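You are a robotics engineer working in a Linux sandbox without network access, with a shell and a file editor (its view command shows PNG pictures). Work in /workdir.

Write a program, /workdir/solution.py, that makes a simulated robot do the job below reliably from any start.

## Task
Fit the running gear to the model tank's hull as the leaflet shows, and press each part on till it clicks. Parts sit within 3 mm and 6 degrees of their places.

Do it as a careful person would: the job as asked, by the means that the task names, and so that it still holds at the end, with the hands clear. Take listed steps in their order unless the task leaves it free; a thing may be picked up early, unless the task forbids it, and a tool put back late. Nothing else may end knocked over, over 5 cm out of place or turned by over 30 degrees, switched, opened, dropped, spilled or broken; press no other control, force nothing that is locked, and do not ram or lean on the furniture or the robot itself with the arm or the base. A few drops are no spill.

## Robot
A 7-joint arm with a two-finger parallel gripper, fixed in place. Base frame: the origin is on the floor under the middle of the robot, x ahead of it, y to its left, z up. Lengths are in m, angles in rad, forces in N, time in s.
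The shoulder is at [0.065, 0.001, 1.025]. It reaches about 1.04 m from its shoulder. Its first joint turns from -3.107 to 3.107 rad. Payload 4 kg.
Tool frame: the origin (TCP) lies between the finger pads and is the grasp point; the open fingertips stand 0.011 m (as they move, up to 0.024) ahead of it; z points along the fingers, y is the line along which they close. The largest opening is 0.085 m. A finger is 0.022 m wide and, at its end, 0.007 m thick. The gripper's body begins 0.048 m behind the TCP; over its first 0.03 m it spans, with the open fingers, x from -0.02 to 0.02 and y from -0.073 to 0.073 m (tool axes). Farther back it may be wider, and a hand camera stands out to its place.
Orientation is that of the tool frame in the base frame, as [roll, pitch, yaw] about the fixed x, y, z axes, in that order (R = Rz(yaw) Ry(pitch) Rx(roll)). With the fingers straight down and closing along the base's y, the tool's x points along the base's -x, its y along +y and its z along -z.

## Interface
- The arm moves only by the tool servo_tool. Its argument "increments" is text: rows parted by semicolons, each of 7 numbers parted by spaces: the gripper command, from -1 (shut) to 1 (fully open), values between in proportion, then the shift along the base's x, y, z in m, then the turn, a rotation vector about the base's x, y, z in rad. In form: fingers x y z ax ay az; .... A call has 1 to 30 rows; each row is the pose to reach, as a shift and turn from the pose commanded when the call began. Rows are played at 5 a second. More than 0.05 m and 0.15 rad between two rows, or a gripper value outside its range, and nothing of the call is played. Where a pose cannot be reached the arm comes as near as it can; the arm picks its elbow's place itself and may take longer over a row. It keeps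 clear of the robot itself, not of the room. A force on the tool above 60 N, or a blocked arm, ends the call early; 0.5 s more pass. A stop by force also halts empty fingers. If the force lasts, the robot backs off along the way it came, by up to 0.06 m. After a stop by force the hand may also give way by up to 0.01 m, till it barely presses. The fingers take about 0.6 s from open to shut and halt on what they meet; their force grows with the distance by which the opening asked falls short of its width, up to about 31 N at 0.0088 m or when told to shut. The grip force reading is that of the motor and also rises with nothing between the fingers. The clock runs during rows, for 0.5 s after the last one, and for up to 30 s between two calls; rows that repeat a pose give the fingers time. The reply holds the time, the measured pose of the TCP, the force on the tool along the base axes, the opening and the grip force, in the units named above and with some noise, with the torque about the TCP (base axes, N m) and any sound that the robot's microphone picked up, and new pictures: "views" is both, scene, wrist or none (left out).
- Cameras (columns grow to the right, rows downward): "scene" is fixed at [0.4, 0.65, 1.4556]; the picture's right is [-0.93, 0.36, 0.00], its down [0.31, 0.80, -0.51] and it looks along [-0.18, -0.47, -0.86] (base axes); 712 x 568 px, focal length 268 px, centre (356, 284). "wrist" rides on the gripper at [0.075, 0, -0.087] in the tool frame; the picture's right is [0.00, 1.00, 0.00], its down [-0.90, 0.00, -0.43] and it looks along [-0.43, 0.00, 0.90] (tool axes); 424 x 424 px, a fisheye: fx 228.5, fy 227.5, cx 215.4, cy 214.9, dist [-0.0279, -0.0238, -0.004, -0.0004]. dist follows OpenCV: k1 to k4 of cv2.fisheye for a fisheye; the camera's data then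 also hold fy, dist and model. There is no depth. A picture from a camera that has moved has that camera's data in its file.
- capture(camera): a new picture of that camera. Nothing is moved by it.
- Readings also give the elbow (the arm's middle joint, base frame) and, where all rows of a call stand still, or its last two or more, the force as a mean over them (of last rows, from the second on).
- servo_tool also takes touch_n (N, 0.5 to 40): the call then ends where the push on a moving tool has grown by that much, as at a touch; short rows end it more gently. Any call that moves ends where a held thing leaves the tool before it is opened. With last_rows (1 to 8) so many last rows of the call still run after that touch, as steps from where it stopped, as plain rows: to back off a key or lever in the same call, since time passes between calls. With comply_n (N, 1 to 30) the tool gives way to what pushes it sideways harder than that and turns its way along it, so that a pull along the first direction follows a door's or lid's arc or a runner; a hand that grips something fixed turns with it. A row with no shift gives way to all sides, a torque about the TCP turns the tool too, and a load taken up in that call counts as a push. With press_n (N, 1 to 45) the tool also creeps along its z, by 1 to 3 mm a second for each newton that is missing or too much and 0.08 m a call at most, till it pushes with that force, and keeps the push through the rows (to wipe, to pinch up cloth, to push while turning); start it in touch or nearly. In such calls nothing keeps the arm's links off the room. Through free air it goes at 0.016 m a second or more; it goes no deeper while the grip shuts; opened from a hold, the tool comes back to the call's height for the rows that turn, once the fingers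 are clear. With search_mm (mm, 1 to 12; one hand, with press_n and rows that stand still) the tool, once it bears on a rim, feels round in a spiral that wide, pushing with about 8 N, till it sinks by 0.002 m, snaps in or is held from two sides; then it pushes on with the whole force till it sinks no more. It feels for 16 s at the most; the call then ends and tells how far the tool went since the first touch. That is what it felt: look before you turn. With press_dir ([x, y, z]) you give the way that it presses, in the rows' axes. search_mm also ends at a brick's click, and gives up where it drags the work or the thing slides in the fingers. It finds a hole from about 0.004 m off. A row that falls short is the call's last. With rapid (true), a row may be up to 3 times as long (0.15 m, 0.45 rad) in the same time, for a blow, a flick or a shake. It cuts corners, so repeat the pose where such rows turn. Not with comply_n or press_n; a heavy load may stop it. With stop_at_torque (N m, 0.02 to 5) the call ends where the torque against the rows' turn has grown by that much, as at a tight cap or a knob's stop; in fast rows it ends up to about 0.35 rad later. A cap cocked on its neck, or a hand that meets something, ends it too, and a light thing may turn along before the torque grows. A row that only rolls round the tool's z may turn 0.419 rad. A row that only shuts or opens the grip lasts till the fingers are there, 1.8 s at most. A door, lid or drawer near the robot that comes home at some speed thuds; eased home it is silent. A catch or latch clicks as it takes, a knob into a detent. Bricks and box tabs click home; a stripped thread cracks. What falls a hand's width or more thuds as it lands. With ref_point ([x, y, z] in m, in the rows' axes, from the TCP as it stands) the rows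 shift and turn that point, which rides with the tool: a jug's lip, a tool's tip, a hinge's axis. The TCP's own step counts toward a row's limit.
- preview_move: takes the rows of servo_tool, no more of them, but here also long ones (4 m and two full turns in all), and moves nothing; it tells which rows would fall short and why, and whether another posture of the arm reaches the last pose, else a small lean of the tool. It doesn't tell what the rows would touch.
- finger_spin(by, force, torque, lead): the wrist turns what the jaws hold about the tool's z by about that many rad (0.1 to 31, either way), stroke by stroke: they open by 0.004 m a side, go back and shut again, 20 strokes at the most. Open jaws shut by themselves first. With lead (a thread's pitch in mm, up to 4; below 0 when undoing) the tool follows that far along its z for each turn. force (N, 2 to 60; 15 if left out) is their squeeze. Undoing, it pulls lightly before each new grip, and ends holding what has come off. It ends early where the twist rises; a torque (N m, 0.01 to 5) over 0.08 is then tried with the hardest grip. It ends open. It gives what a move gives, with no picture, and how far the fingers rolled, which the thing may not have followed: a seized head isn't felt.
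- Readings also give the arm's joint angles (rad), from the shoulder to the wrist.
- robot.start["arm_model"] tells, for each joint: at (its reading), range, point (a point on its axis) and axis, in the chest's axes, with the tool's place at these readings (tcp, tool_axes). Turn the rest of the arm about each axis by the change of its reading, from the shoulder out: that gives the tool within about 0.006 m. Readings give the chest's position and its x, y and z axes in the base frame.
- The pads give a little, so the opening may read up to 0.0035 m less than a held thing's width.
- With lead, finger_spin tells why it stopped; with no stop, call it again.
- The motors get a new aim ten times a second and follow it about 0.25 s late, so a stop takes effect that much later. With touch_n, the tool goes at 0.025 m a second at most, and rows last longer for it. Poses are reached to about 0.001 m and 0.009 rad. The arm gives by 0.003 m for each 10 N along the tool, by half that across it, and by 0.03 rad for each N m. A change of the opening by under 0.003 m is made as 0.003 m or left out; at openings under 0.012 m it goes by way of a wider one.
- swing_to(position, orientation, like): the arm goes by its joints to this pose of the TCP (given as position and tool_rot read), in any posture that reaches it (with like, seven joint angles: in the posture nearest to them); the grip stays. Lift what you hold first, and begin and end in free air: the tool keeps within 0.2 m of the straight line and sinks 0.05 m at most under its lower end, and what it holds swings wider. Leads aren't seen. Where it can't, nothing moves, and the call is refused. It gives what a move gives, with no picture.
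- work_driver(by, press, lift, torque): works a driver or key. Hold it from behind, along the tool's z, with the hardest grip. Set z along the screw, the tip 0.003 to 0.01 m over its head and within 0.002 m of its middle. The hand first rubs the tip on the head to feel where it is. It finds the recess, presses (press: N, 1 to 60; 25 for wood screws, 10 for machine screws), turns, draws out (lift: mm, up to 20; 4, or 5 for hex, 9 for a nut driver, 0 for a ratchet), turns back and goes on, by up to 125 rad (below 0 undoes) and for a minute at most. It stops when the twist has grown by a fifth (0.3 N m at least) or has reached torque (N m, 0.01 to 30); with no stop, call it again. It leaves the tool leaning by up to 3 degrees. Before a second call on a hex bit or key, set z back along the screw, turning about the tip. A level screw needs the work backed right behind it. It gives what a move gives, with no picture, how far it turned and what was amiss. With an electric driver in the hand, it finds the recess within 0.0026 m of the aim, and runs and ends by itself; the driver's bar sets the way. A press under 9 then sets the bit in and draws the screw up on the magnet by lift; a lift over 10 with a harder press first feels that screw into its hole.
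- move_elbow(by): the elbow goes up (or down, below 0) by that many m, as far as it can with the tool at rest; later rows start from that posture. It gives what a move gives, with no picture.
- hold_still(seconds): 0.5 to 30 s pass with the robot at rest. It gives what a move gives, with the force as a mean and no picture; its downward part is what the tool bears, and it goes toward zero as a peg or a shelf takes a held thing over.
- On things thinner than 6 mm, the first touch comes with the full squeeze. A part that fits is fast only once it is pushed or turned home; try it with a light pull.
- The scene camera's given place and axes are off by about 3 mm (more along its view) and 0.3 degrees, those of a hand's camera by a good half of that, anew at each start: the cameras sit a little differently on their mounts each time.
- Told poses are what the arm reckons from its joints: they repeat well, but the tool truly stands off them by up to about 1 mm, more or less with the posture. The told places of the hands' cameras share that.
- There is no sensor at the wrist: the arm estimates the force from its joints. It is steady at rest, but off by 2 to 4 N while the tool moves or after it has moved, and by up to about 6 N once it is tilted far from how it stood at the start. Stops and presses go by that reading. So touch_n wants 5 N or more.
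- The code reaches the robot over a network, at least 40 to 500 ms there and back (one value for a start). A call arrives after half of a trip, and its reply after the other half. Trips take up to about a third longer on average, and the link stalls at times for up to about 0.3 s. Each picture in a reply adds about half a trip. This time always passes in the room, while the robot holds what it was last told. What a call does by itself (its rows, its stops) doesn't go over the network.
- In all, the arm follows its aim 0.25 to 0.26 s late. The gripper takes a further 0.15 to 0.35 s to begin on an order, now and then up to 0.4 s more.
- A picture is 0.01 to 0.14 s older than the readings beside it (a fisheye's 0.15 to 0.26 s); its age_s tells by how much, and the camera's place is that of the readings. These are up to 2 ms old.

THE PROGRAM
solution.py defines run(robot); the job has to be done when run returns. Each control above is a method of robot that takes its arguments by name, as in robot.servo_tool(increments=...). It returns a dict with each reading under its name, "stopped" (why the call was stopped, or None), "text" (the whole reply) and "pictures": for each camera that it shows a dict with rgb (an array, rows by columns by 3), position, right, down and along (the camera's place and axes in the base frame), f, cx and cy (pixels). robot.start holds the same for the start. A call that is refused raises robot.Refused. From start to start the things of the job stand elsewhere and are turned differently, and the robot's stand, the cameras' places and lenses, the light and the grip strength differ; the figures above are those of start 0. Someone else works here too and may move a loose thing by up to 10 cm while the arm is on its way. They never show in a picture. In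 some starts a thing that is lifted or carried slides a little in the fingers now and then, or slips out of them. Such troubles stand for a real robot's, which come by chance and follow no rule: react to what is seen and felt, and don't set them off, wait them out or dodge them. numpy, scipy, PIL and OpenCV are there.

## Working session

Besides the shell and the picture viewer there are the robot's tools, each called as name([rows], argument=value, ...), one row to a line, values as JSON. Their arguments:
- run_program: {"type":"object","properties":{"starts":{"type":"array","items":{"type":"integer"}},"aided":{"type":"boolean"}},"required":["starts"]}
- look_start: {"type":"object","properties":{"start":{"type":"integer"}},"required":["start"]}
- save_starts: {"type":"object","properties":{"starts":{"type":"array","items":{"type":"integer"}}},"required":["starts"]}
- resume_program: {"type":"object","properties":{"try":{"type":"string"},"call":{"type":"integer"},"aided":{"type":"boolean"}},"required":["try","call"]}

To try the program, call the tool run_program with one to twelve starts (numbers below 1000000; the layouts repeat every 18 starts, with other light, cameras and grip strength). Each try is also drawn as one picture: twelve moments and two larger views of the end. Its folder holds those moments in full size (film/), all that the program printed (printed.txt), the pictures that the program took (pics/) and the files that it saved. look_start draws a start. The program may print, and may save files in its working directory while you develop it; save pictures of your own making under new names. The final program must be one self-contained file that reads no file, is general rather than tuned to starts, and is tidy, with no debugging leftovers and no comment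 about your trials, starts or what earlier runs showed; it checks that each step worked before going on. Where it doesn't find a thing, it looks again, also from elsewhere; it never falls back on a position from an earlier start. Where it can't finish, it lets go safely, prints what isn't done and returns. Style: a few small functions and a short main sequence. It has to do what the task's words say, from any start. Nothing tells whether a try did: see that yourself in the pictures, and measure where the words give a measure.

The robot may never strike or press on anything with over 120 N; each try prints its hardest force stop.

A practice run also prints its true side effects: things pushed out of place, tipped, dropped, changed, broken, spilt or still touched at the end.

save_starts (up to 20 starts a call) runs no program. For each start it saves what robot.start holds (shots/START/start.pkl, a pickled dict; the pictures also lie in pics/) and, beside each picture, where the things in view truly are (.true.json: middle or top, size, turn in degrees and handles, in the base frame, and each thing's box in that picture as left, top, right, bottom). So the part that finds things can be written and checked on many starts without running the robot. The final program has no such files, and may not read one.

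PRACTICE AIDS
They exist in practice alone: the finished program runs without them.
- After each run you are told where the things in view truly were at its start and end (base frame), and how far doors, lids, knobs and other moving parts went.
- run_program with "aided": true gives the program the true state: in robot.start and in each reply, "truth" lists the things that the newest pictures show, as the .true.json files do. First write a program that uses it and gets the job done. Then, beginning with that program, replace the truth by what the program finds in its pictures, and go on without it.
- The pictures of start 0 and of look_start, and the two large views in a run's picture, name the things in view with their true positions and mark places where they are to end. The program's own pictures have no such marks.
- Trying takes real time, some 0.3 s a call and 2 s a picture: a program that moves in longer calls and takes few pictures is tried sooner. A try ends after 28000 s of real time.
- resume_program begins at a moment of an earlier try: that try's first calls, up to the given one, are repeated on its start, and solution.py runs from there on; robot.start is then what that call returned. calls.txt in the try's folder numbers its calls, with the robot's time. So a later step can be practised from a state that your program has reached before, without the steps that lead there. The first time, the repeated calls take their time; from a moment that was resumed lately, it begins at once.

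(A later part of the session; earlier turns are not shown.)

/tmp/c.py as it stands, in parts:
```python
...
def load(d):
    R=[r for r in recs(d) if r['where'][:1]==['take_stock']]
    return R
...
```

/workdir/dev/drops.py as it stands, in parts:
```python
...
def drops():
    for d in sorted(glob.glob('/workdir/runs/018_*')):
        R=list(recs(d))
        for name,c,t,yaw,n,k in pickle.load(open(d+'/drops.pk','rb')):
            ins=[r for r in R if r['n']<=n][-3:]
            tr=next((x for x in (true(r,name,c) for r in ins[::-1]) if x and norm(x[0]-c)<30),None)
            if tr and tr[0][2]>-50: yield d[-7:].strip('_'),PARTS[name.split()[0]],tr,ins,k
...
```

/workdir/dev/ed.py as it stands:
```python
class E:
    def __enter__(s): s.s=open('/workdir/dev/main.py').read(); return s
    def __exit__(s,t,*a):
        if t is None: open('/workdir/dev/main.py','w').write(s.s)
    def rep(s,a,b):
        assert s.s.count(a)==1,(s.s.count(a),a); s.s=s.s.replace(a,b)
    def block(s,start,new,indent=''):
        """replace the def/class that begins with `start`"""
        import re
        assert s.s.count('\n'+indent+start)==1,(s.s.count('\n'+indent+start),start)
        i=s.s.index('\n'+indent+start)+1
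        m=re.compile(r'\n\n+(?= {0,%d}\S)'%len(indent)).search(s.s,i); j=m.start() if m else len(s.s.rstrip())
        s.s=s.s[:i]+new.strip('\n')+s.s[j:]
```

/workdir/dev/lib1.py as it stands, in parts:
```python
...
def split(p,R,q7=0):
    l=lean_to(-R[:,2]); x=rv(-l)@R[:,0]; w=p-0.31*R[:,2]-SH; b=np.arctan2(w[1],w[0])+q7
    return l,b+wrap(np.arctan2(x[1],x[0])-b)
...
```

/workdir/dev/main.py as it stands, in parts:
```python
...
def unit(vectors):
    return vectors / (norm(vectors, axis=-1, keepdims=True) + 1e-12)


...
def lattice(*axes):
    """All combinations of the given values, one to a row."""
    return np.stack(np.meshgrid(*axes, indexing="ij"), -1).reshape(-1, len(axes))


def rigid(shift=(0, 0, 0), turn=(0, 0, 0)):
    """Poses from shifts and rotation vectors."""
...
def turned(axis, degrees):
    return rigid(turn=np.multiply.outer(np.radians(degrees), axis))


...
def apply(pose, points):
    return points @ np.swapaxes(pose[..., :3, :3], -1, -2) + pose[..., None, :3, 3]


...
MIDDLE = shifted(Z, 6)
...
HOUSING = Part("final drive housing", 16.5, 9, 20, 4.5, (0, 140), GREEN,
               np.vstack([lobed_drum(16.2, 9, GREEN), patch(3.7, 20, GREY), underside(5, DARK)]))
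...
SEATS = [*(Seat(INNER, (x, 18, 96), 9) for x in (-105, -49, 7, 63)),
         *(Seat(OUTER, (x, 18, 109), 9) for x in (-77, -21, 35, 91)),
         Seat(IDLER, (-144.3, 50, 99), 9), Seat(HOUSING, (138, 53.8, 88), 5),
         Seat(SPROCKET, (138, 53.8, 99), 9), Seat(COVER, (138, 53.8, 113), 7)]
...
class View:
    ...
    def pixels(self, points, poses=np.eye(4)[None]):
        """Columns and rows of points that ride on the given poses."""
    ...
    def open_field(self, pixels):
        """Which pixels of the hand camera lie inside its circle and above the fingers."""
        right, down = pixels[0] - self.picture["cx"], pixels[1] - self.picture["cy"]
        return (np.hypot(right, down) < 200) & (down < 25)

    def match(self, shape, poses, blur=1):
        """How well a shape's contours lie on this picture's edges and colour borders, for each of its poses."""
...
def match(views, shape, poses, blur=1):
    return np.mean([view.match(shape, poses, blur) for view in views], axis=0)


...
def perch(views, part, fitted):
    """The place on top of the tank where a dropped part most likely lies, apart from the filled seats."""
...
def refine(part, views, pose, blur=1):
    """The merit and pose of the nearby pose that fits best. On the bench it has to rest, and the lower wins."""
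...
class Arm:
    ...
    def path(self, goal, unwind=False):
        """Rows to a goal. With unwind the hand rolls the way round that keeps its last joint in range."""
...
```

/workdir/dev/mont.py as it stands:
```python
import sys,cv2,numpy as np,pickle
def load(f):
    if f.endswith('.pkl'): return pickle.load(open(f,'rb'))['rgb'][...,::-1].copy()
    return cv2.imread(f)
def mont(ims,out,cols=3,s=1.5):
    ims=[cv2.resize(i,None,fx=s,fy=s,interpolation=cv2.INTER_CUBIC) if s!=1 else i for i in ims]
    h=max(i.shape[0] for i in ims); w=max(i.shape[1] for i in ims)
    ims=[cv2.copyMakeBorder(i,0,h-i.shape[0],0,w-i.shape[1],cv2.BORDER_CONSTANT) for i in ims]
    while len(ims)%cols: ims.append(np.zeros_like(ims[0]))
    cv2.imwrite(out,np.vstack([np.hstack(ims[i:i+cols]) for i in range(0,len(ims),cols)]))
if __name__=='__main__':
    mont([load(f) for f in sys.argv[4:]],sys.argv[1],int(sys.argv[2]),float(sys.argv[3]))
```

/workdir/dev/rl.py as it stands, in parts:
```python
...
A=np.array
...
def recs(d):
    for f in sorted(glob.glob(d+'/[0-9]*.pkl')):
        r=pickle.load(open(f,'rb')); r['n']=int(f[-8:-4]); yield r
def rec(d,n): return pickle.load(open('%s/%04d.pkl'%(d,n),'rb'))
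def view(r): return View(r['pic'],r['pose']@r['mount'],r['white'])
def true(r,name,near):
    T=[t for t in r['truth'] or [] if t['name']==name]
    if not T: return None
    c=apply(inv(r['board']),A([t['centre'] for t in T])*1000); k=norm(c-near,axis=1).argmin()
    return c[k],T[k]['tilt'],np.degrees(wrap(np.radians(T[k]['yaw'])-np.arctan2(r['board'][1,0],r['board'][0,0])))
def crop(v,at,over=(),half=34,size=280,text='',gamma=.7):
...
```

run_program(starts=[84,85,86,87,88,89,90,91,92,93,94,95], aided=true)

```text
start 84: the program ran to its end; ended at 588 s after 298 calls; force stops 0; side effects: none; picture: runs/022_start84/film.png
truly, at the start (base frame, m): inner road wheel middle [0.543, 0.22, 0.763], turned -90.0 degrees; outer road wheel middle [0.641, -0.233, 0.748], turned 83.0 degrees; inner road wheel middle [0.551, 0.296, 0.763], turned -90.0 degrees; outer road wheel middle [0.421, -0.15, 0.759], turned 103.0 degrees; inner road wheel middle [0.463, 0.22, 0.763], turned -90.0 degrees; outer road wheel middle [0.315, -0.059, 0.754], turned -112.0 degrees; inner road wheel middle [0.471, 0.296, 0.763], turned -90.0 degrees; outer road wheel middle [0.467, -0.347, 0.754], turned 31.0 degrees; idler wheel middle [0.338, 0.115, 0.757], turned 28.0 degrees; final drive housing middle [0.358, 0.25, 0.761], turned 127.0 degrees; drive sprocket middle [0.392, -0.237, 0.761], turned -3.0 degrees; sprocket hub cover middle [0.49, -0.204, 0.757], turned 150.0 degrees; tank hull middle [0.521, 0.0, 0.809], turned -90.0 degrees; tank project board middle [0.475, 0.0, 0.752], turned -90.0 degrees
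truly, at the end (base frame, m): inner road wheel middle [0.493, 0.049, 0.852], turned -100.0 degrees; outer road wheel middle [0.493, 0.021, 0.868], turned 152.0 degrees; inner road wheel middle [0.493, 0.105, 0.852], turned -94.0 degrees; outer road wheel middle [0.493, 0.077, 0.868], turned -151.0 degrees; inner road wheel middle [0.494, -0.007, 0.852], turned -150.0 degrees; outer road wheel middle [0.494, -0.035, 0.868], turned -112.0 degrees; inner road wheel middle [0.494, -0.063, 0.852], turned -100.0 degrees; outer road wheel middle [0.494, -0.091, 0.868], turned 42.0 degrees; idler wheel middle [0.525, 0.144, 0.856], turned 28.0 degrees; final drive housing middle [0.53, -0.133, 0.849], turned -90.0 degrees; drive sprocket middle [0.53, -0.138, 0.86], turned 8.0 degrees; sprocket hub cover middle [0.53, -0.138, 0.87], turned -153.0 degrees; tank hull middle [0.521, 0.0, 0.809], turned -90.0 degrees; tank project board middle [0.475, 0.0, 0.752], turned -90.0 degrees; tank leaflet middle [0.812, 0.07, 0.873], turned -97.0 degrees
truly, parts that move: brown carton left top flap turns from 90 (shut) to 0 (open) degrees: 0 at the start, 0 to 0 on the way, 0 at the end; brown carton left wall turns from 90 (shut) to 0 (open) degrees: 2 at the start, 2 to 2 on the way, 2 at the end; brown carton left bottom flap turns from 90 (shut) to 0 (open) degrees: 0 at the start, 0 to 0 on the way, 0 at the end
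clock 587.5 calls 298

start 85: the program ran to its end; ended at 522 s after 281 calls; force stops 0; side effects: none; picture: runs/022_start85/film.png
truly, at the start (base frame, m): inner road wheel middle [0.228, 0.61, 0.763], turned -45.0 degrees; outer road wheel middle [0.514, 0.451, 0.754], turned 113.0 degrees; inner road wheel middle [0.18, 0.67, 0.763], turned -45.0 degrees; outer road wheel middle [0.622, 0.235, 0.759], turned 128.0 degrees; inner road wheel middle [0.172, 0.554, 0.763], turned -45.0 degrees; outer road wheel middle [0.28, 0.327, 0.759], turned -18.0 degrees; inner road wheel middle [0.124, 0.613, 0.763], turned -45.0 degrees; outer road wheel middle [0.358, 0.191, 0.759], turned -90.0 degrees; idler wheel middle [0.076, 0.459, 0.754], turned -140.0 degrees; final drive housing middle [0.155, 0.369, 0.756], turned 108.0 degrees; drive sprocket middle [0.472, 0.163, 0.761], turned 118.0 degrees; sprocket hub cover middle [0.52, 0.282, 0.757], turned 35.0 degrees; tank hull middle [0.368, 0.439, 0.809], turned -45.0 degrees; tank project board middle [0.336, 0.407, 0.752], turned -45.0 degrees; tank leaflet middle [0.525, 0.676, 0.873], turned -43.0 degrees
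truly, at the end (base frame, m): inner road wheel middle [0.314, 0.454, 0.852], turned -55.0 degrees; outer road wheel middle [0.413, 0.355, 0.868], turned 69.0 degrees; inner road wheel middle [0.275, 0.494, 0.852], turned -55.0 degrees; outer road wheel middle [0.294, 0.474, 0.868], turned 138.0 degrees; inner road wheel middle [0.354, 0.415, 0.852], turned -110.0 degrees; outer road wheel middle [0.334, 0.434, 0.868], turned 2.0 degrees; inner road wheel middle [0.394, 0.375, 0.852], turned -54.0 degrees; outer road wheel middle [0.374, 0.395, 0.868], turned -69.0 degrees; idler wheel middle [0.27, 0.544, 0.856], turned 106.0 degrees; final drive housing middle [0.468, 0.351, 0.849], turned -44.0 degrees; drive sprocket middle [0.472, 0.347, 0.86], turned 122.0 degrees; sprocket hub cover middle [0.472, 0.347, 0.87], turned 85.0 degrees; tank hull middle [0.369, 0.439, 0.809], turned -45.0 degrees; tank project board middle [0.336, 0.407, 0.752], turned -45.0 degrees; tank leaflet middle [0.525, 0.676, 0.873], turned -43.0 degrees
truly, parts that move: brown carton left top flap turns from 90 (shut) to 0 (open) degrees: 0 at the start, 0 to 0 on the way, 0 at the end
clock 522.4 calls 281

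start 86: the program ran to its end; ended at 530 s after 291 calls; force stops 0; side effects: none; picture: runs/022_start86/film.png
truly, at the start (base frame, m): inner road wheel middle [0.122, 0.646, 0.763], turned -45.0 degrees; outer road wheel middle [0.403, 0.488, 0.755], turned 156.0 degrees; inner road wheel middle [0.074, 0.705, 0.763], turned -45.0 degrees; outer road wheel middle [0.515, 0.299, 0.763], turned 105.0 degrees; inner road wheel middle [0.066, 0.589, 0.763], turned -45.0 degrees; outer road wheel middle [0.372, 0.15, 0.759], turned -25.0 degrees; inner road wheel middle [0.018, 0.648, 0.763], turned -45.0 degrees; outer road wheel middle [0.332, 0.231, 0.759], turned 20.0 degrees; idler wheel middle [0.04, 0.487, 0.757], turned -2.0 degrees; final drive housing middle [0.108, 0.377, 0.761], turned -68.0 degrees; drive sprocket middle [0.225, 0.23, 0.756], turned -133.0 degrees; sprocket hub cover middle [0.051, 0.406, 0.746], turned -140.0 degrees; tank hull middle [0.262, 0.474, 0.809], turned -45.0 degrees; tank project board middle [0.23, 0.442, 0.752], turned -45.0 degrees
truly, at the end (base frame, m): inner road wheel middle [0.208, 0.49, 0.852], turned -55.0 degrees; outer road wheel middle [0.307, 0.391, 0.868], turned 100.0 degrees; inner road wheel middle [0.168, 0.529, 0.852], turned -65.0 degrees; outer road wheel middle [0.188, 0.509, 0.868], turned 65.0 degrees; inner road wheel middle [0.248, 0.45, 0.852], turned -108.0 degrees; outer road wheel middle [0.228, 0.47, 0.868], turned -5.0 degrees; inner road wheel middle [0.287, 0.41, 0.852], turned -65.0 degrees; outer road wheel middle [0.267, 0.43, 0.868], turned 45.0 degrees; idler wheel middle [0.163, 0.579, 0.856], turned -23.0 degrees; final drive housing middle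 [0.362, 0.387, 0.849], turned -45.0 degrees; drive sprocket middle [0.366, 0.383, 0.86], turned -170.0 degrees; sprocket hub cover middle [0.366, 0.383, 0.87], turned 125.0 degrees; tank hull middle [0.262, 0.475, 0.809], turned -45.0 degrees; tank project board middle [0.23, 0.442, 0.752], turned -45.0 degrees; tank leaflet middle [0.399, 0.741, 0.873], turned -56.0 degrees
truly, parts that move: brown carton left top flap turns from 90 (shut) to 0 (open) degrees: 0 at the start, 0 to 0 on the way, 0 at the end; brown carton left bottom flap turns from 90 (shut) to 0 (open) degrees: 0 at the start, 0 to 0 on the way, 0 at the end; brown carton left wall turns from 90 (shut) to 0 (open) degrees: 2 at the start, 2 to 2 on the way, 2 at the end
clock 530.1 calls 291

start 87: the program ran to its end; ended at 519 s after 284 calls; force stops 0; side effects: none; picture: runs/022_start87/film.png
truly, at the start (base frame, m): inner road wheel middle [0.264, 0.646, 0.763], turned -45.0 degrees; outer road wheel middle [0.598, 0.368, 0.759], turned -108.0 degrees; inner road wheel middle [0.216, 0.705, 0.763], turned -45.0 degrees; outer road wheel middle [0.664, 0.243, 0.754], turned 53.0 degrees; inner road wheel middle [0.207, 0.589, 0.763], turned -45.0 degrees; outer road wheel middle [0.381, 0.24, 0.759], turned 19.0 degrees; inner road wheel middle [0.159, 0.648, 0.763], turned -45.0 degrees; outer road wheel middle [0.594, 0.176, 0.755], turned 145.0 degrees; idler wheel middle [0.347, 0.35, 0.765], turned 1.0 degrees; final drive housing middle [0.117, 0.548, 0.761], turned -58.0 degrees; drive sprocket middle [0.471, 0.175, 0.761], turned -162.0 degrees; sprocket hub cover middle [0.485, 0.286, 0.757], turned 63.0 degrees; tank hull middle [0.404,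 0.474, 0.809], turned -45.0 degrees; tank project board middle [0.371, 0.442, 0.752], turned -45.0 degrees
truly, at the end (base frame, m): inner road wheel middle [0.35, 0.49, 0.852], turned -60.0 degrees; outer road wheel middle [0.33, 0.509, 0.868], turned -88.0 degrees; inner road wheel middle [0.31, 0.529, 0.852], turned -114.0 degrees; outer road wheel middle [0.449, 0.391, 0.868], turned 75.0 degrees; inner road wheel middle [0.389, 0.45, 0.852], turned -105.0 degrees; outer road wheel middle [0.369, 0.47, 0.868], turned 39.0 degrees; inner road wheel middle [0.429, 0.411, 0.852], turned -50.0 degrees; outer road wheel middle [0.409, 0.43, 0.868], turned 167.0 degrees; idler wheel middle [0.305, 0.579, 0.856], turned -33.0 degrees; drive sprocket middle [0.507, 0.383, 0.86], turned -162.0 degrees; sprocket hub cover middle [0.507, 0.383, 0.87], turned -17.0 degrees; tank hull middle [0.404, 0.475, 0.809], turned -45.0 degrees; tank project board middle [0.371, 0.442, 0.752], turned -45.0 degrees; tank leaflet middle [0.585, 0.706, 0.873], turned -27.0 degrees
truly, parts that move: brown carton left wall turns from 90 (shut) to 0 (open) degrees: 2 at the start, 2 to 2 on the way, 2 at the end; brown carton left bottom flap turns from 90 (shut) to 0 (open) degrees: 0 at the start, 0 to 0 on the way, 0 at the end; brown carton left top flap turns from 90 (shut) to 0 (open) degrees: 0 at the start, 0 to 0 on the way, 0 at the end; brown carton front bottom flap turns from 90 (shut) to 0 (open) degrees: 0 at the start, 0 to 0 on the way, 0 at the end
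clock 519.4 calls 284

start 88: the program ran to its end; ended at 560 s after 297 calls; force stops 0; side effects: none; picture: runs/022_start88/film.png
truly, at the start (base frame, m): inner road wheel middle [0.593, 0.22, 0.763], turned -90.0 degrees; outer road wheel middle [0.685, -0.128, 0.754], turned -17.0 degrees; inner road wheel middle [0.601, 0.296, 0.763], turned -90.0 degrees; outer road wheel middle [0.402, -0.247, 0.759], turned -66.0 degrees; inner road wheel middle [0.513, 0.22, 0.763], turned -90.0 degrees; outer road wheel middle [0.448, -0.078, 0.759], turned -127.0 degrees; inner road wheel middle [0.521, 0.296, 0.763], turned -90.0 degrees; outer road wheel middle [0.551, -0.224, 0.759], turned 98.0 degrees; idler wheel middle [0.45, 0.337, 0.754], turned 93.0 degrees; final drive housing middle [0.434, 0.213, 0.761], turned -82.0 degrees; drive sprocket middle [0.403, 0.107, 0.761], turned 175.0 degrees; sprocket hub cover middle [0.399, -0.187, 0.757], turned 43.0 degrees; tank hull middle [0.571, 0.0, 0.809], turned -90.0 degrees; tank project board middle [0.525, 0.0, 0.752], turned -90.0 degrees
truly, at the end (base frame, m): inner road wheel middle [0.543, 0.049, 0.852], turned -100.0 degrees; outer road wheel middle [0.543, -0.091, 0.868], turned 29.0 degrees; inner road wheel middle [0.543, 0.105, 0.852], turned -93.0 degrees; outer road wheel middle [0.543, 0.077, 0.868], turned -51.0 degrees; inner road wheel middle [0.543, -0.007, 0.852], turned -150.0 degrees; outer road wheel middle [0.543, 0.021, 0.868], turned -177.0 degrees; inner road wheel middle [0.543, -0.063, 0.852], turned -100.0 degrees; outer road wheel middle [0.543, -0.035, 0.868], turned 138.0 degrees; idler wheel middle [0.575, 0.144, 0.856], turned 113.0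 degrees; final drive housing middle [0.579, -0.133, 0.849], turned -90.0 degrees; drive sprocket middle [0.579, -0.138, 0.86], turned 153.0 degrees; sprocket hub cover middle [0.579, -0.138, 0.87], turned 45.0 degrees; tank hull middle [0.571, 0.0, 0.809], turned -90.0 degrees; tank project board middle [0.525, 0.0, 0.752], turned -90.0 degrees; tank leaflet middle [0.877, -0.015, 0.873], turned -89.0 degrees
clock 560.2 calls 297

start 89: the program ran to its end; ended at 567 s after 300 calls; force stops 0; side effects: none; picture: runs/022_start89/film.png
truly, at the start (base frame, m): inner road wheel middle [0.228, 0.54, 0.763], turned -45.0 degrees; outer road wheel middle [0.58, 0.286, 0.759], turned 14.0 degrees; inner road wheel middle [0.18, 0.599, 0.763], turned -45.0 degrees; outer road wheel middle [0.587, 0.109, 0.756], turned 134.0 degrees; inner road wheel middle [0.172, 0.483, 0.763], turned -45.0 degrees; outer road wheel middle [0.286, 0.21, 0.759], turned -45.0 degrees; inner road wheel middle [0.124, 0.542, 0.763], turned -45.0 degrees; outer road wheel middle [0.415, 0.148, 0.759], turned 67.0 degrees; idler wheel middle [0.18, 0.409, 0.757], turned -56.0 degrees; final drive housing middle [0.25, 0.278, 0.761], turned -35.0 degrees; drive sprocket middle [0.491, 0.064, 0.761], turned 133.0 degrees; sprocket hub cover middle [0.105, 0.386, 0.757], turned 67.0 degrees; tank hull middle [0.368, 0.368, 0.809], turned -45.0 degrees
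truly, at the end (base frame, m): inner road wheel middle [0.314, 0.383, 0.852], turned -55.0 degrees; outer road wheel middle [0.294, 0.403, 0.868], turned 15.0 degrees; inner road wheel middle [0.275, 0.423, 0.852], turned -56.0 degrees; outer road wheel middle [0.413, 0.284, 0.868], turned 150.0 degrees; inner road wheel middle [0.354, 0.344, 0.852], turned -100.0 degrees; outer road wheel middle [0.334, 0.364, 0.868], turned -20.0 degrees; inner road wheel middle [0.393, 0.304, 0.852], turned -55.0 degrees; outer road wheel middle [0.374, 0.324, 0.868], turned 82.0 degrees; idler wheel middle [0.27, 0.473, 0.856], turned -56.0 degrees; final drive housing middle [0.468, 0.28, 0.849], turned -45.0 degrees; drive sprocket middle [0.472, 0.277, 0.86], turned 149.0 degrees; sprocket hub cover middle [0.472, 0.277, 0.87], turned 40.0 degrees; tank hull middle [0.369, 0.369, 0.809], turned -45.0 degrees; tank project board middle [0.336, 0.336, 0.752], turned -45.0 degrees; tank leaflet middle [0.549, 0.601, 0.873], turned -39.0 degrees
truly, parts that move: brown carton left wall turns from 90 (shut) to 0 (open) degrees: 2 at the start, 2 to 2 on the way, 2 at the end; brown carton left top flap turns from 90 (shut) to 0 (open) degrees: 0 at the start, 0 to 0 on the way, 0 at the end; brown carton left bottom flap turns from 90 (shut) to 0 (open) degrees: 0 at the start, 0 to 0 on the way, 0 at the end; brown carton front bottom flap turns from 90 (shut) to 0 (open) degrees: 0 at the start, 0 to 0 on the way, 0 at the end
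final drive housing: it has moved
clock 566.4 calls 300

start 90: the program ran to its end; ended at 651 s after 351 calls; force stops 0; side effects: none; picture: runs/022_start90/film.png
truly, at the start (base frame, m): inner road wheel middle [0.299, 0.61, 0.763], turned -45.0 degrees; outer road wheel middle [0.634, 0.33, 0.759], turned 175.0 degrees; inner road wheel middle [0.251, 0.67, 0.763], turned -45.0 degrees; outer road wheel middle [0.537, 0.141, 0.759], turned -120.0 degrees; inner road wheel middle [0.243, 0.554, 0.763], turned -45.0 degrees; outer road wheel middle [0.472, 0.207, 0.759], turned 176.0 degrees; inner road wheel middle [0.194, 0.613, 0.763], turned -45.0 degrees; outer road wheel middle [0.711, 0.276, 0.759], turned -121.0 degrees; idler wheel middle [0.144, 0.544, 0.757], turned 110.0 degrees; final drive housing middle [0.56, 0.215, 0.764], turned 138.0 degrees; drive sprocket middle [0.341, 0.402, 0.761], turned 42.0 degrees; sprocket hub cover middle [0.317, 0.339, 0.757], turned 113.0 degrees; tank hull middle [0.439, 0.439, 0.809], turned -45.0 degrees; tank project board middle [0.407, 0.407, 0.752], turned -45.0 degrees
truly, at the end (base frame, m): inner road wheel middle [0.385, 0.454, 0.852], turned -47.0 degrees; outer road wheel middle [0.444, 0.395, 0.868], turned 133.0 degrees; inner road wheel middle [0.345, 0.494, 0.852], turned -45.0 degrees; outer road wheel middle [0.405, 0.434, 0.868], turned -109.0 degrees; inner road wheel middle [0.425, 0.415, 0.852], turned -105.0 degrees; outer road wheel middle [0.484, 0.355, 0.868], turned -166.0 degrees; inner road wheel middle [0.464, 0.375, 0.852], turned -55.0 degrees; outer road wheel middle [0.365, 0.474, 0.868], turned -116.0 degrees; idler wheel middle [0.341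, 0.544, 0.856], turned 100.0 degrees; final drive housing middle [0.539, 0.351, 0.849], turned -44.0 degrees; drive sprocket middle [0.543, 0.347, 0.86], turned 62.0 degrees; sprocket hub cover middle [0.543, 0.347, 0.87], turned 128.0 degrees; tank hull middle [0.44, 0.439, 0.809], turned -45.0 degrees; tank project board middle [0.407, 0.407, 0.752], turned -45.0 degrees; tank leaflet middle [0.679, 0.567, 0.873], turned -53.0 degrees
sprocket hub cover: it has moved
clock 650.6 calls 351

start 91: the program ran to its end; ended at 573 s after 288 calls; force stops 0; side effects: none; picture: runs/022_start91/film.png
truly, at the start (base frame, m): inner road wheel middle [0.193, 0.575, 0.763], turned -45.0 degrees; outer road wheel middle [0.525, 0.282, 0.763], turned -66.0 degrees; inner road wheel middle [0.145, 0.634, 0.763], turned -45.0 degrees; outer road wheel middle [0.603, 0.251, 0.759], turned -21.0 degrees; inner road wheel middle [0.136, 0.518, 0.763], turned -45.0 degrees; outer road wheel middle [0.374, 0.166, 0.759], turned -1.0 degrees; inner road wheel middle [0.088, 0.578, 0.763], turned -45.0 degrees; outer road wheel middle [0.441, 0.098, 0.759], turned 24.0 degrees; idler wheel middle [0.2, 0.689, 0.752], turned -66.0 degrees; final drive housing middle [0.033, 0.449, 0.761], turned 122.0 degrees; drive sprocket middle [0.236, 0.267, 0.761], turned -137.0 degrees; sprocket hub cover middle [0.443, 0.182, 0.757], turned -42.0 degrees; tank hull middle [0.333, 0.404, 0.809], turned -45.0 degrees; tank project board middle [0.301, 0.371, 0.752], turned -45.0 degrees
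truly, at the end (base frame, m): inner road wheel middle [0.279, 0.419, 0.852], turned -55.0 degrees; outer road wheel middle [0.299, 0.399, 0.868], turned -118.0 degrees; inner road wheel middle [0.239, 0.458, 0.852], turned -55.0 degrees; outer road wheel middle [0.259, 0.439, 0.868], turned -16.0 degrees; inner road wheel middle [0.318, 0.379, 0.852], turned -60.0 degrees; outer road wheel middle [0.378, 0.32, 0.868], turned 23.0 degrees; inner road wheel middle [0.358, 0.34, 0.852], turned -65.0 degrees; outer road wheel middle [0.338, 0.359, 0.868], turned 38.0 degrees; idler wheel middle [0.234, 0.509, 0.856], turned -84.0 degrees; final drive housing middle [0.433, 0.316, 0.849], turned -47.0 degrees; drive sprocket middle [0.437, 0.312, 0.86], turned -137.0 degrees; sprocket hub cover middle [0.437, 0.312, 0.87], turned -23.0 degrees; tank hull middle [0.333, 0.404, 0.809], turned -45.0 degrees; tank project board middle [0.301, 0.371, 0.752], turned -45.0 degrees; tank leaflet middle [0.59, 0.564, 0.873], turned -48.0 degrees
clock 572.8 calls 288

start 92: the program ran to its end; ended at 1360 s after 712 calls; force stops 0; side effects: none; picture: runs/022_start92/film.png
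truly, at the start (base frame, m): inner road wheel middle [0.693, 0.22, 0.763], turned -90.0 degrees; outer road wheel middle [0.758, -0.216, 0.759], turned 13.0 degrees; inner road wheel middle [0.701, 0.296, 0.763], turned -90.0 degrees; outer road wheel middle [0.7, -0.324, 0.761], turned 93.0 degrees; inner road wheel middle [0.613, 0.22, 0.763], turned -90.0 degrees; outer road wheel middle [0.761, -0.3, 0.759], turned 89.0 degrees; inner road wheel middle [0.621, 0.296, 0.763], turned -90.0 degrees; outer road wheel middle [0.621, -0.296, 0.766], turned -90.0 degrees; idler wheel middle [0.551, 0.079, 0.757], turned -80.0 degrees; final drive housing middle [0.535, 0.283, 0.761], turned 98.0 degrees; drive sprocket middle [0.473, -0.203, 0.757], turned -114.0 degrees; sprocket hub cover middle [0.527, -0.293, 0.757], turned -2.0 degrees; tank hull middle [0.671, 0.0, 0.809], turned -90.0 degrees; tank project board middle [0.625, 0.0, 0.752], turned -90.0 degrees
truly, at the end (base frame, m): inner road wheel middle [0.643, 0.049, 0.852], turned -100.0 degrees; outer road wheel middle [0.643, 0.077, 0.868], turned -51.0 degrees; inner road wheel middle [0.643, 0.105, 0.852], turned -90.0 degrees; outer road wheel middle [0.643, -0.035, 0.868], turned 48.0 degrees; inner road wheel middle [0.643, -0.007, 0.852], turned -80.0 degrees; outer road wheel middle [0.643, 0.021, 0.868], turned -169.0 degrees; inner road wheel middle [0.643, -0.063, 0.852], turned -90.0 degrees; outer road wheel middle [0.643, -0.091, 0.868], turned -80.0 degrees; idler wheel middle [0.675, 0.144, 0.856], turned -36.0 degrees; final drive housing middle [0.684, -0.146, 0.852], turned -91.0 degrees; drive sprocket middle [0.473, -0.203, 0.757], turned -114.0 degrees; sprocket hub cover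 middle [0.527, -0.293, 0.757], turned -2.0 degrees; tank hull middle [0.671, 0.0, 0.809], turned -90.0 degrees; tank project board middle [0.625, 0.0, 0.752], turned -90.0 degrees; tank leaflet middle [0.977, 0.079, 0.873], turned -74.0 degrees
truly, parts that move: brown carton left wall turns from 90 (shut) to 0 (open) degrees: 2 at the start, 2 to 2 on the way, 2 at the end; brown carton left bottom flap turns from 90 (shut) to 0 (open) degrees: 0 at the start, 0 to 0 on the way, 0 at the end; brown carton left top flap turns from 90 (shut) to 0 (open) degrees: 0 at the start, 0 to 0 on the way, 0 at the end
final drive housing: it has slipped out
final drive housing: it is nowhere in sight
final drive housing: it is nowhere in sight
final drive housing: it is nowhere in sight
final drive housing: it is nowhere in sight
final drive housing: it is nowhere in sight
final drive housing: it is nowhere in sight
final drive housing: it is nowhere in sight
final drive housing: it is nowhere in sight
final drive housing: it is nowhere in sight
final drive housing: it is nowhere in sight
Stopped: the final drive housing would not go on. Not fitted: final drive housing, drive sprocket, sprocket hub cover
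clock 1360.0 calls 711

start 93: the program ran to its end; ended at 551 s after 306 calls; force stops 0; side effects: none; picture: runs/022_start93/film.png
truly, at the start (base frame, m): inner road wheel middle [0.228, 0.54, 0.763], turned -45.0 degrees; outer road wheel middle [0.54, 0.228, 0.766], turned -45.0 degrees; inner road wheel middle [0.18, 0.599, 0.763], turned -45.0 degrees; outer road wheel middle [0.514, 0.034, 0.756], turned -107.0 degrees; inner road wheel middle [0.172, 0.483, 0.763], turned -45.0 degrees; outer road wheel middle [0.291, 0.195, 0.759], turned -136.0 degrees; inner road wheel middle [0.124, 0.542, 0.763], turned -45.0 degrees; outer road wheel middle [0.648, 0.209, 0.759], turned -7.0 degrees; idler wheel middle [0.218, 0.648, 0.757], turned -108.0 degrees; final drive housing middle [0.291, 0.294, 0.761], turned -20.0 degrees; drive sprocket middle [0.167, 0.33, 0.761], turned 82.0 degrees; sprocket hub cover middle [0.58, 0.132, 0.757], turned 90.0 degrees; tank hull middle [0.368, 0.368, 0.809], turned -45.0 degrees; tank project board middle [0.336, 0.336, 0.752], turned -45.0 degrees
truly, at the end (base frame, m): inner road wheel middle [0.314, 0.383, 0.852], turned -55.0 degrees; outer road wheel middle [0.334, 0.364, 0.868], turned -29.0 degrees; inner road wheel middle [0.275, 0.423, 0.852], turned -95.0 degrees; outer road wheel middle [0.413, 0.284, 0.868], turned -85.0 degrees; inner road wheel middle [0.354, 0.344, 0.852], turned -108.0 degrees; outer road wheel middle [0.374, 0.324, 0.868], turned -111.0 degrees; inner road wheel middle [0.393, 0.304, 0.852], turned -55.0 degrees; outer road wheel middle [0.294, 0.403, 0.868], turned -2.0 degrees; idler wheel middle [0.27, 0.473, 0.856], turned -113.0 degrees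; drive sprocket middle [0.472, 0.277, 0.86], turned 75.0 degrees; sprocket hub cover middle [0.472, 0.277, 0.87], turned 99.0 degrees; tank hull middle [0.369, 0.369, 0.809], turned -45.0 degrees; tank project board middle [0.336, 0.336, 0.752], turned -45.0 degrees; tank leaflet middle [0.595, 0.566, 0.873], turned -61.0 degrees
truly, parts that move: brown carton left bottom flap turns from 90 (shut) to 0 (open) degrees: 0 at the start, 0 to 0 on the way, 0 at the end; brown carton left wall turns from 90 (shut) to 0 (open) degrees: 2 at the start, 2 to 2 on the way, 2 at the end
clock 550.6 calls 306

start 94: the program ran to its end; ended at 675 s after 317 calls; force stops 0; side effects: none; picture: runs/022_start94/film.png
truly, at the start (base frame, m): inner road wheel middle [0.228, 0.54, 0.763], turned -45.0 degrees; outer road wheel middle [0.54, 0.228, 0.766], turned -45.0 degrees; inner road wheel middle [0.18, 0.599, 0.763], turned -45.0 degrees; outer road wheel middle [0.514, 0.033, 0.756], turned -17.0 degrees; inner road wheel middle [0.172, 0.483, 0.763], turned -45.0 degrees; outer road wheel middle [0.312, 0.276, 0.759], turned 85.0 degrees; inner road wheel middle [0.124, 0.542, 0.763], turned -45.0 degrees; outer road wheel middle [0.571, 0.111, 0.759], turned -150.0 degrees; idler wheel middle [0.327, 0.139, 0.755], turned -50.0 degrees; final drive housing middle [0.131, 0.4, 0.761], turned -86.0 degrees; drive sprocket middle [0.423, 0.113, 0.761], turned -120.0 degrees; sprocket hub cover middle [0.213, 0.265, 0.757], turned 178.0 degrees
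truly, at the end (base frame, m): inner road wheel middle [0.314, 0.383, 0.852], turned -55.0 degrees; outer road wheel middle [0.294, 0.403, 0.868], turned -35.0 degrees; inner road wheel middle [0.275, 0.423, 0.852], turned -54.0 degrees; outer road wheel middle [0.413, 0.284, 0.868], turned -6.0 degrees; inner road wheel middle [0.354, 0.344, 0.852], turned -54.0 degrees; outer road wheel middle [0.334, 0.364, 0.868], turned 10.0 degrees; inner road wheel middle [0.393, 0.304, 0.852], turned -55.0 degrees; outer road wheel middle [0.374, 0.324, 0.868], turned -140.0 degrees; idler wheel middle [0.27, 0.473, 0.856], turned -27.0 degrees; final drive housing middle [0.468, 0.28, 0.849], turned -46.0 degrees; drive sprocket middle [0.472, 0.277, 0.86], turned -115.0 degrees; sprocket hub cover middle [0.472, 0.277, 0.87], turned 158.0 degrees; tank hull middle [0.369, 0.369, 0.809], turned -45.0 degrees; tank project board middle [0.336, 0.336, 0.752], turned -45.0 degrees; tank leaflet middle [0.57, 0.576, 0.873], turned -50.0 degrees
truly, parts that move: brown carton left wall turns from 90 (shut) to 0 (open) degrees: 2 at the start, 2 to 2 on the way, 2 at the end; brown carton left bottom flap turns from 90 (shut) to 0 (open) degrees: 0 at the start, 0 to 0 on the way, 0 at the end
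outer road wheel: it has moved
clock 674.3 calls 317

start 95: the program ran to its end; ended at 624 s after 290 calls; force stops 0; side effects: none; picture: runs/022_start95/film.png
truly, at the start (base frame, m): inner road wheel middle [0.228, 0.54, 0.763], turned -45.0 degrees; outer road wheel middle [0.559, 0.327, 0.755], turned -29.0 degrees; inner road wheel middle [0.18, 0.599, 0.763], turned -45.0 degrees; outer road wheel middle [0.476, 0.037, 0.759], turned -149.0 degrees; inner road wheel middle [0.172, 0.483, 0.763], turned -45.0 degrees; outer road wheel middle [0.424, 0.115, 0.759], turned -16.0 degrees; inner road wheel middle [0.124, 0.542, 0.763], turned -45.0 degrees; outer road wheel middle [0.639, 0.15, 0.755], turned 62.0 degrees; idler wheel middle [0.066, 0.506, 0.757], turned 81.0 degrees; final drive housing middle [0.397, 0.186, 0.764], turned 155.0 degrees; drive sprocket middle [0.312, 0.244, 0.768], turned -45.0 degrees; sprocket hub cover middle [0.503, 0.095, 0.757], turned -118.0 degrees; tank hull middle [0.368, 0.368, 0.809], turned -45.0 degrees; tank project board middle [0.336, 0.336, 0.752], turned -45.0 degrees; tank leaflet middle [0.654, 0.494, 0.873], turned -57.0 degrees
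truly, at the end (base frame, m): inner road wheel middle [0.314, 0.384, 0.852], turned -61.0 degrees; outer road wheel middle [0.374, 0.324, 0.868], turned 19.0 degrees; inner road wheel middle [0.275, 0.423, 0.852], turned -49.0 degrees; outer road wheel middle [0.334, 0.364, 0.868], turned -139.0 degrees; inner road wheel middle [0.354, 0.344, 0.852], turned -105.0 degrees; outer road wheel middle [0.294, 0.403, 0.868], turned 4.0 degrees; inner road wheel middle [0.393, 0.304, 0.852], turned -55.0 degrees; outer road wheel middle [0.413, 0.285, 0.868], turned 78.0 degrees; idler wheel middle [0.27, 0.473, 0.856], turned 61.0 degrees; final drive housing middle [0.468, 0.28, 0.849], turned -44.0 degrees; drive sprocket middle [0.472, 0.277, 0.86], turned -45.0 degrees; sprocket hub cover middle [0.472, 0.277, 0.87], turned -108.0 degrees; tank hull middle [0.369, 0.369, 0.809], turned -45.0 degrees; tank project board middle [0.336, 0.336, 0.752], turned -45.0 degrees; tank leaflet middle [0.654, 0.494, 0.873], turned -57.0 degrees
truly, parts that move: brown carton left bottom flap turns from 90 (shut) to 0 (open) degrees: 0 at the start, 0 to 0 on the way, 0 at the end; brown carton left wall turns from 90 (shut) to 0 (open) degrees: 2 at the start, 2 to 2 on the way, 2 at the end; brown carton left top flap turns from 90 (shut) to 0 (open) degrees: 0 at the start, 0 to 0 on the way, 0 at the end; brown carton front bottom flap turns from 90 (shut) to 0 (open) degrees: 0 at the start, 0 to 0 on the way, 0 at the end
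clock 624.2 calls 290
```

```bash
cd /workdir; n=$(grep -n "TROUBLE it has slipped" runs/022_start92/log.txt | head -1 | cut -d: -f1); sed -n "$((n-9)),$((n+2))p" runs/022_start92/log.txt | sed 's/  */ /g; s/; the commanded.*got//' | cut -c1-150; grep -E "^(recognise|perch|shows)" runs/022_start92/log.txt | tail -n +1 | grep -A8 -m1 "^perch" | sed 's/  */ /g' | cut -c1-140; dev/sum 022; cat > /tmp/a.py <<'EOF'
from rl import *
d='runs/022_start92'
R=[r for r in recs(d) if r['where'][-1]=='inspect' and 'pick:final' in r['where']][3:6]
S=[r for r in recs(d) if r['where'][-1]=='survey' and 'pick:final' in r['where']][:8]
t=true(R[0],HOUSING.name,A([138,54,95])); print(t)
mont([crop(view(r),t[0],half=45,size=240,text='#%d'%r['n']) for r in R+S[1:6]],'v/h.png',4,1)
EOF
dev/py /tmp/a.py
```

```text
 #214 390s servo [-289.2 -90.8 52.1] t0>-146 h178 w44.8/0 f[ 2.2 0.8 -1. ] touch_n q [-0.3 0.9 0.8]
 #215 391s servo [-289. -90.8 51.9] t0>-146 h178 w44.8/0 f[ 2.1 0.8 -1. ] views q [-0.3 0.9 0.8]
shows (0.0) True [-282.3 -89.5 10.2] t1>-111 h-171 s0.66 0.78
 #216 393s servo [-286.8 -90.6 28.8] t1>-78 h179 w44.8/0 f[ 0.9 0.6 -0.3] touch_n q [-0.3 0.9 0.8]
 #217 395s servo [-286.7 -90.7 28.7] t1>-78 h179 w32.8/33 f[ 0.9 0.6 -0.3] q [-0.3 0.9 0.8]
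 #218 396s servo [-287. -91. 41.3] t1>-78 h179 w32.8/33 f[ 0.7 0.8 -1.4] touch_n q [-0.3 0.9 0.8]
pick (1.3) hold [ 0.8 0. 28.5] t0>176 h-10
choose (0.0) [137.1 53.9 116.5] t0>174 h-10 cost 0.5 strain 0.3 overlap 0.9
 #219 397s servo [-287.2 -90.8 164.9] t0>-74 h179 w32.8/34 f[ 1.8 0.5 -1.7] q [-0.4 1.2 0.8]
put_on TROUBLE it has slipped out
 #220 404s servo [137.6 54.5 164.9] t0>-154 h-10 w8.0/0 f[0.8 0.9 0.4] q [ 0.4 1.4 -1.3]
 #221 410s servo [-220.6 100.1 164.9] t3>-72 h180 w84.8/0 f[ 0.2 -0.3 -1.1] q [-0.2 1.5 1.2]
perch (1.8) [-3. 24. 92.5]
recognise (1.5) final drive housing [ 0. 23.2 96.7] t30>-78 h-8 s0.40 TRUE [145.8 59.4 101.9] t90 yaw-1
shows (0.0) False [ 0. 23.2 96.7] t30>-78 h-8 s0.40 0.54
perch (2.3) [ 69. 33. 104.5]
recognise (1.5) final drive housing [60.4 18.9 94.2] t22>-146 h15 s0.42 TRUE [145.8 59.4 101.9] t90 yaw-1
shows (0.0) False [60.4 18.9 94.2] t22>-146 h15 s0.42 0.58
perch (1.8) [-3. 24. 92.5]
recognise (1.6) final drive housing [-0.4 23.4 97.9] t27>-81 h-7 s0.41 TRUE [145.8 59.4 101.9] t90 yaw-1
shows (0.0) False [-0.4 23.4 97.9] t27>-81 h-7 s0.41 0.55
022_start84 sag snaps 12 search 4 top 0 elbow 0 lay 1 thud 0 body 0 false 0
022_start85 sag snaps 12 search 2 top 0 elbow 0 lay 0 thud 0 body 0 false 0
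022_start86 sag snaps 12 search 1 top 0 elbow 0 lay 1 thud 0 body 0 false 0
022_start87 sag snaps 12 search 1 top 0 elbow 0 lay 0 thud 0 body 0 false 0
022_start88 sag snaps 12 search 1 top 4 elbow 0 lay 0 thud 0 body 0 false 0
022_start89 sag snaps 12 search 0 top 0 elbow 0 lay 0 thud 0 body 0 false 1
022_start90 sag snaps 12 search 1 top 3 elbow 0 lay 2 thud 0 body 0 false 1
022_start91 sag snaps 12 search 0 top 0 elbow 0 lay 1 thud 0 body 0 false 0
022_start92 sag snaps 9 search 0 top 0 elbow 0 lay 0 thud 0 body 0 false 20
022_start93 sag snaps 12 search 0 top 3 elbow 0 lay 1 thud 0 body 0 false 0
022_start94 sag snaps 12 search 1 top 0 elbow 0 lay 1 thud 0 body 0 false 1
022_start95 sag snaps 12 search 1 top 0 elbow 0 lay 1 thud 0 body 0 false 0
(array([145.8,  59.4, 101.9]), 90, np.float64(-1.0083161310958952))
```

View /workdir/v/h.png

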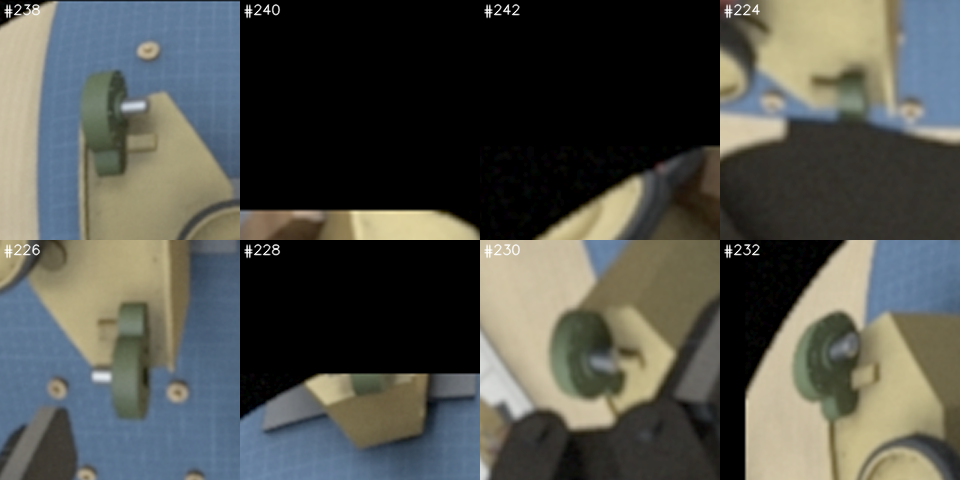

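```bash
cd /workdir && cat > dev/t_perch.py <<'EOF'
from rl import *
import os
def cases():
    if os.path.exists('/tmp/perch.pk'): return pickle.load(open('/tmp/perch.pk','rb'))
    out=[]
    for d in sorted(glob.glob('runs/01[89]_*')+glob.glob('runs/02[02]_*')):
        R=list(recs(d)); i=0; seen=[]
        fits={}; k=0
        for l in open(d+'/log.txt'):
            if l.startswith('fit ') and 'TROUBLE' not in l: k+=1
            if l.startswith('   #'): fits[int(l.split()[0][1:])]=k
        D=pickle.load(open(d+'/drops.pk','rb')) if '018' in d else None
        while i<len(R):
            j=i
            while j<len(R) and R[j]['where'][-1:]==['survey'] and j-i<8: j+=1
            if j-i==8:
                S=R[i:j]; k=fits[S[0]['n']]
                if D is not None: k=next((x[5] for x in D if x[4]>=S[0]['n']),k)
                part=SEATS[min(k,11)].part
                for r in S:
                    for t in r['truth']:
                        if t['name']==part.name:
                            c=apply(inv(r['board']),A([t['centre']])*1000)[0]
                            if c[2]>60 and all(norm(c-A(s.place)-(0,0,s.part.height/2))>7 for s in SEATS[:k] if s.part is part) and all(norm(c-x)>3 for x in seen):
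                                seen.append(c); out.append((d,[x['n'] for x in S],k,c,t['tilt']))
            i=max(j,i+1)
    pickle.dump(out,open('/tmp/perch.pk','wb')); return out
def work(case):
    import time
    d,V,k,c,t=case; part=SEATS[k].part; t0=time.process_time()
    p=perch([view(rec(d,n)) for n in V],part,SEATS[:k])
    return '%s/%s %s t%d %s e%s (%.0fs)'%(d[6:8],d[14:],part.name[:5],t,c.round(),norm(np.atleast_2d(p)-c,axis=1).round(),time.process_time()-t0)
if __name__=='__main__':
    from multiprocessing import Pool
    C=cases()
    with Pool(2) as p: print('\n'.join(p.map(work,C)))
EOF
time dev/py dev/t_perch.py
```

```text
18/1 inner t23 [ 13.  40. 101.] e[5.] (3s)
18/16 outer t6 [103.  54.  99.] e[1.] (4s)
18/16 outer t19 [ 49.  17. 121.] e[68.] (3s)
18/17 outer t19 [-88.  10. 121.] e[145.] (4s)
18/17 outer t177 [126.  53.  96.] e[84.] (4s)
18/17 outer t27 [-27.  54. 105.] e[97.] (4s)
18/17 outer t0 [ 58.   5. 114.] e[3.] (3s)
18/38 inner t0 [-49.  18. 102.] e[3.] (3s)
18/4 idler t180 [-119.   57.   94.] e[2.] (2s)
18/5 outer t20 [-33.  19. 121.] e[7.] (4s)
18/5 outer t16 [ 71.  21. 120.] e[107.] (4s)
18/6 inner t0 [-105.   19.  102.] e[2.] (3s)
18/6 inner t7 [ 35.  19. 114.] e[141.] (3s)
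18/7 outer t3 [ 90.  69. 102.] e[2.] (4s)
19/0 inner t180 [-49.  18. 100.] e[1.] (3s)
19/1 outer t12 [126.  54. 100.] e[1.] (4s)
19/1 idler t180 [-145.   51.  105.] e[1.] (2s)
19/13 outer t30 [  1.  56. 106.] e[2.] (4s)
19/16 inner t180 [-49.  18. 100.] e[2.] (3s)
19/17 outer t22 [ 81.  14. 122.] e[5.] (3s)
19/17 sproc t90 [98. 64. 98.] e[138.] (3s)
19/2 inner t180 [-50.  18. 100.] e[1.] (3s)
19/3 inner t8 [-12.  60.  97.] e[3.] (3s)
19/6 inner t22 [-128.   24.  101.] e[2.] (3s)
19/8 inner t0 [-111.   36.  113.] e[1.] (3s)
19/9 inner t146 [-135.   38.  105.] e[5.] (3s)
19/9 inner t180 [-105.   18.  100.] e[0.] (3s)
20/0 outer t37 [-32.  47. 108.] e[47.] (4s)
20/0 outer t6 [-23.  55.  98.] e[6.] (4s)
20/1 outer t12 [125.  53. 100.] e[1.] (3s)
20/1 idler t177 [-109.   70.   98.] e[2.] (2s)
20/11 sproc t23 [139.  67. 121.] e[5.] (3s)
20/16 outer t0 [-49.   2. 114.] e[3.] (3s)
20/9 inner t25 [-110.   37.  101.] e[11.] (3s)
22/92 final t90 [146.  59. 102.] e[153.] (2s)
real	1m18.332s
user	1m48.123s
sys	0m7.211s
```

```bash
cd /workdir && cat > /tmp/e.py <<'EOF'
from ed import E
with E() as e:
    e.block('def perch(','''
def vacant(places, fitted):
    """Which places are apart from all filled seats."""
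    seats = np.reshape([seat.place for seat in fitted], (-1, 3))
    return (norm(places[..., None, :] - seats - MIDDLE[:3, 3], axis=-1) > 7).all(-1)


def perch(views, part, fitted):
    """The place on top of the tank where a dropped part most likely lies."""
    places = lattice(range(-164, 165, 4), range(0, 82, 4), range(96, 125, 7))
    places = places[vacant(places, fitted)]
    weights = np.array([view.open_field(view.pixels(places))[0] * unit(view.pose[:3, 3] - places)[:, 2] ** 4
                        for view in views]) + 1e-6
    found = []
    for spin, tip in ((0, 0), (0, 180), *lattice(range(0, 360, 90), 25), *lattice(range(0, 360, 60), 90)):
        poses = rigid(places) @ turned(Z, spin) @ turned(Y, tip) @ inv(MIDDLE)
        scores = np.average([view.match(part.shape[::3], poses, 2.5) for view in views], 0, weights)
        for _ in range(4):
            best = scores.argmax()
            scores[norm(places - places[best], axis=1) < 15] = 0
            nearest = [views[index] for index in weights[:, best].argsort()[-3:]]
            merit, pose = refine(part, nearest, refine(part, nearest, poses[best], 2.5)[1])
            found.append((merit, (pose @ MIDDLE)[:3, 3]))
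    found = sorted((x for x in found if vacant(x[1], fitted)), key=lambda x: -x[0])
    out = []
    for m, p in found:
        if all(norm(p - q) > 15 for q in out): out.append(p)
    return out[:4]
''')
EOF
dev/py /tmp/e.py; time dev/py dev/t_perch.py
```

```text
18/1 inner t23 [ 13.  40. 101.] e[  1. 122.  55.  69.] (15s)
18/16 outer t6 [103.  54.  99.] e[  3.  69. 184.  65.] (19s)
18/16 outer t19 [ 49.  17. 121.] e[ 70.   3. 132.  22.] (19s)
18/17 outer t19 [-88.  10. 121.] e[219.   3. 147.  77.] (19s)
18/17 outer t177 [126.  53.  96.] e[  3. 218.  84. 153.] (17s)
18/17 outer t27 [-27.  54. 105.] e[153.  76.  99.   2.] (19s)
18/17 outer t0 [ 58.   5. 114.] e[ 85. 146.   3.  98.] (19s)
18/38 inner t0 [-49.  18. 102.] e[ 1. 16. 22. 31.] (15s)
18/4 idler t180 [-119.   57.   94.] e[  1. 130. 119. 142.] (12s)
18/5 outer t20 [-33.  19. 121.] e[ 53.  43.   3. 105.] (18s)
18/5 outer t16 [ 71.  21. 120.] e[152.  83. 105.   4.] (18s)
18/6 inner t0 [-105.   19.  102.] e[  1. 141. 134.  19.] (12s)
18/6 inner t7 [ 35.  19. 114.] e[141.   1.  16. 140.] (13s)
18/7 outer t3 [ 90.  69. 102.] e[  4. 146. 101.  93.] (18s)
19/0 inner t180 [-49.  18. 100.] e[ 1. 56. 56. 23.] (14s)
19/1 outer t12 [126.  54. 100.] e[  3. 204. 206. 139.] (17s)
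19/1 idler t180 [-145.   51.  105.] e[  1. 156. 146. 202.] (11s)
19/13 outer t30 [  1.  56. 106.] e[34. 41. 27.  7.] (17s)
19/16 inner t180 [-49.  18. 100.] e[ 1. 15. 58. 55.] (14s)
19/17 outer t22 [ 81.  14. 122.] e[74.  3. 55. 95.] (18s)
19/17 sproc t90 [98. 64. 98.] e[ 72. 131.  90. 127.] (13s)
19/2 inner t180 [-50.  18. 100.] e[ 2. 16. 55. 40.] (14s)
19/3 inner t8 [-12.  60.  97.] e[  2.  31.  41. 101.] (14s)
19/6 inner t22 [-128.   24.  101.] e[  1.  68. 112.  24.] (14s)
19/8 inner t0 [-111.   36.  113.] e[  0.  18.  28. 272.] (14s)
19/9 inner t146 [-135.   38.  105.] e[  1. 305.  41.  14.] (14s)
19/9 inner t180 [-105.   18.  100.] e[ 2. 95. 19. 23.] (14s)
20/0 outer t37 [-32.  47. 108.] e[ 2. 37. 48. 49.] (18s)
20/0 outer t6 [-23.  55.  98.] e[49. 36. 28. 49.] (19s)
20/1 outer t12 [125.  53. 100.] e[  3. 204. 129. 120.] (18s)
20/1 idler t177 [-109.   70.   98.] e[145.   0. 171. 129.] (11s)
20/11 sproc t23 [139.  67. 121.] e[  1. 126. 171. 136.] (14s)
20/16 outer t0 [-49.   2. 114.] e[ 3. 41. 59. 35.] (18s)
20/9 inner t25 [-110.   37.  101.] e[  1. 281.  86. 273.] (14s)
22/92 final t90 [146.  59. 102.] e[168. 145. 165. 140.] (13s)
real	4m57.031s
user	8m39.984s
sys	0m24.917s
```

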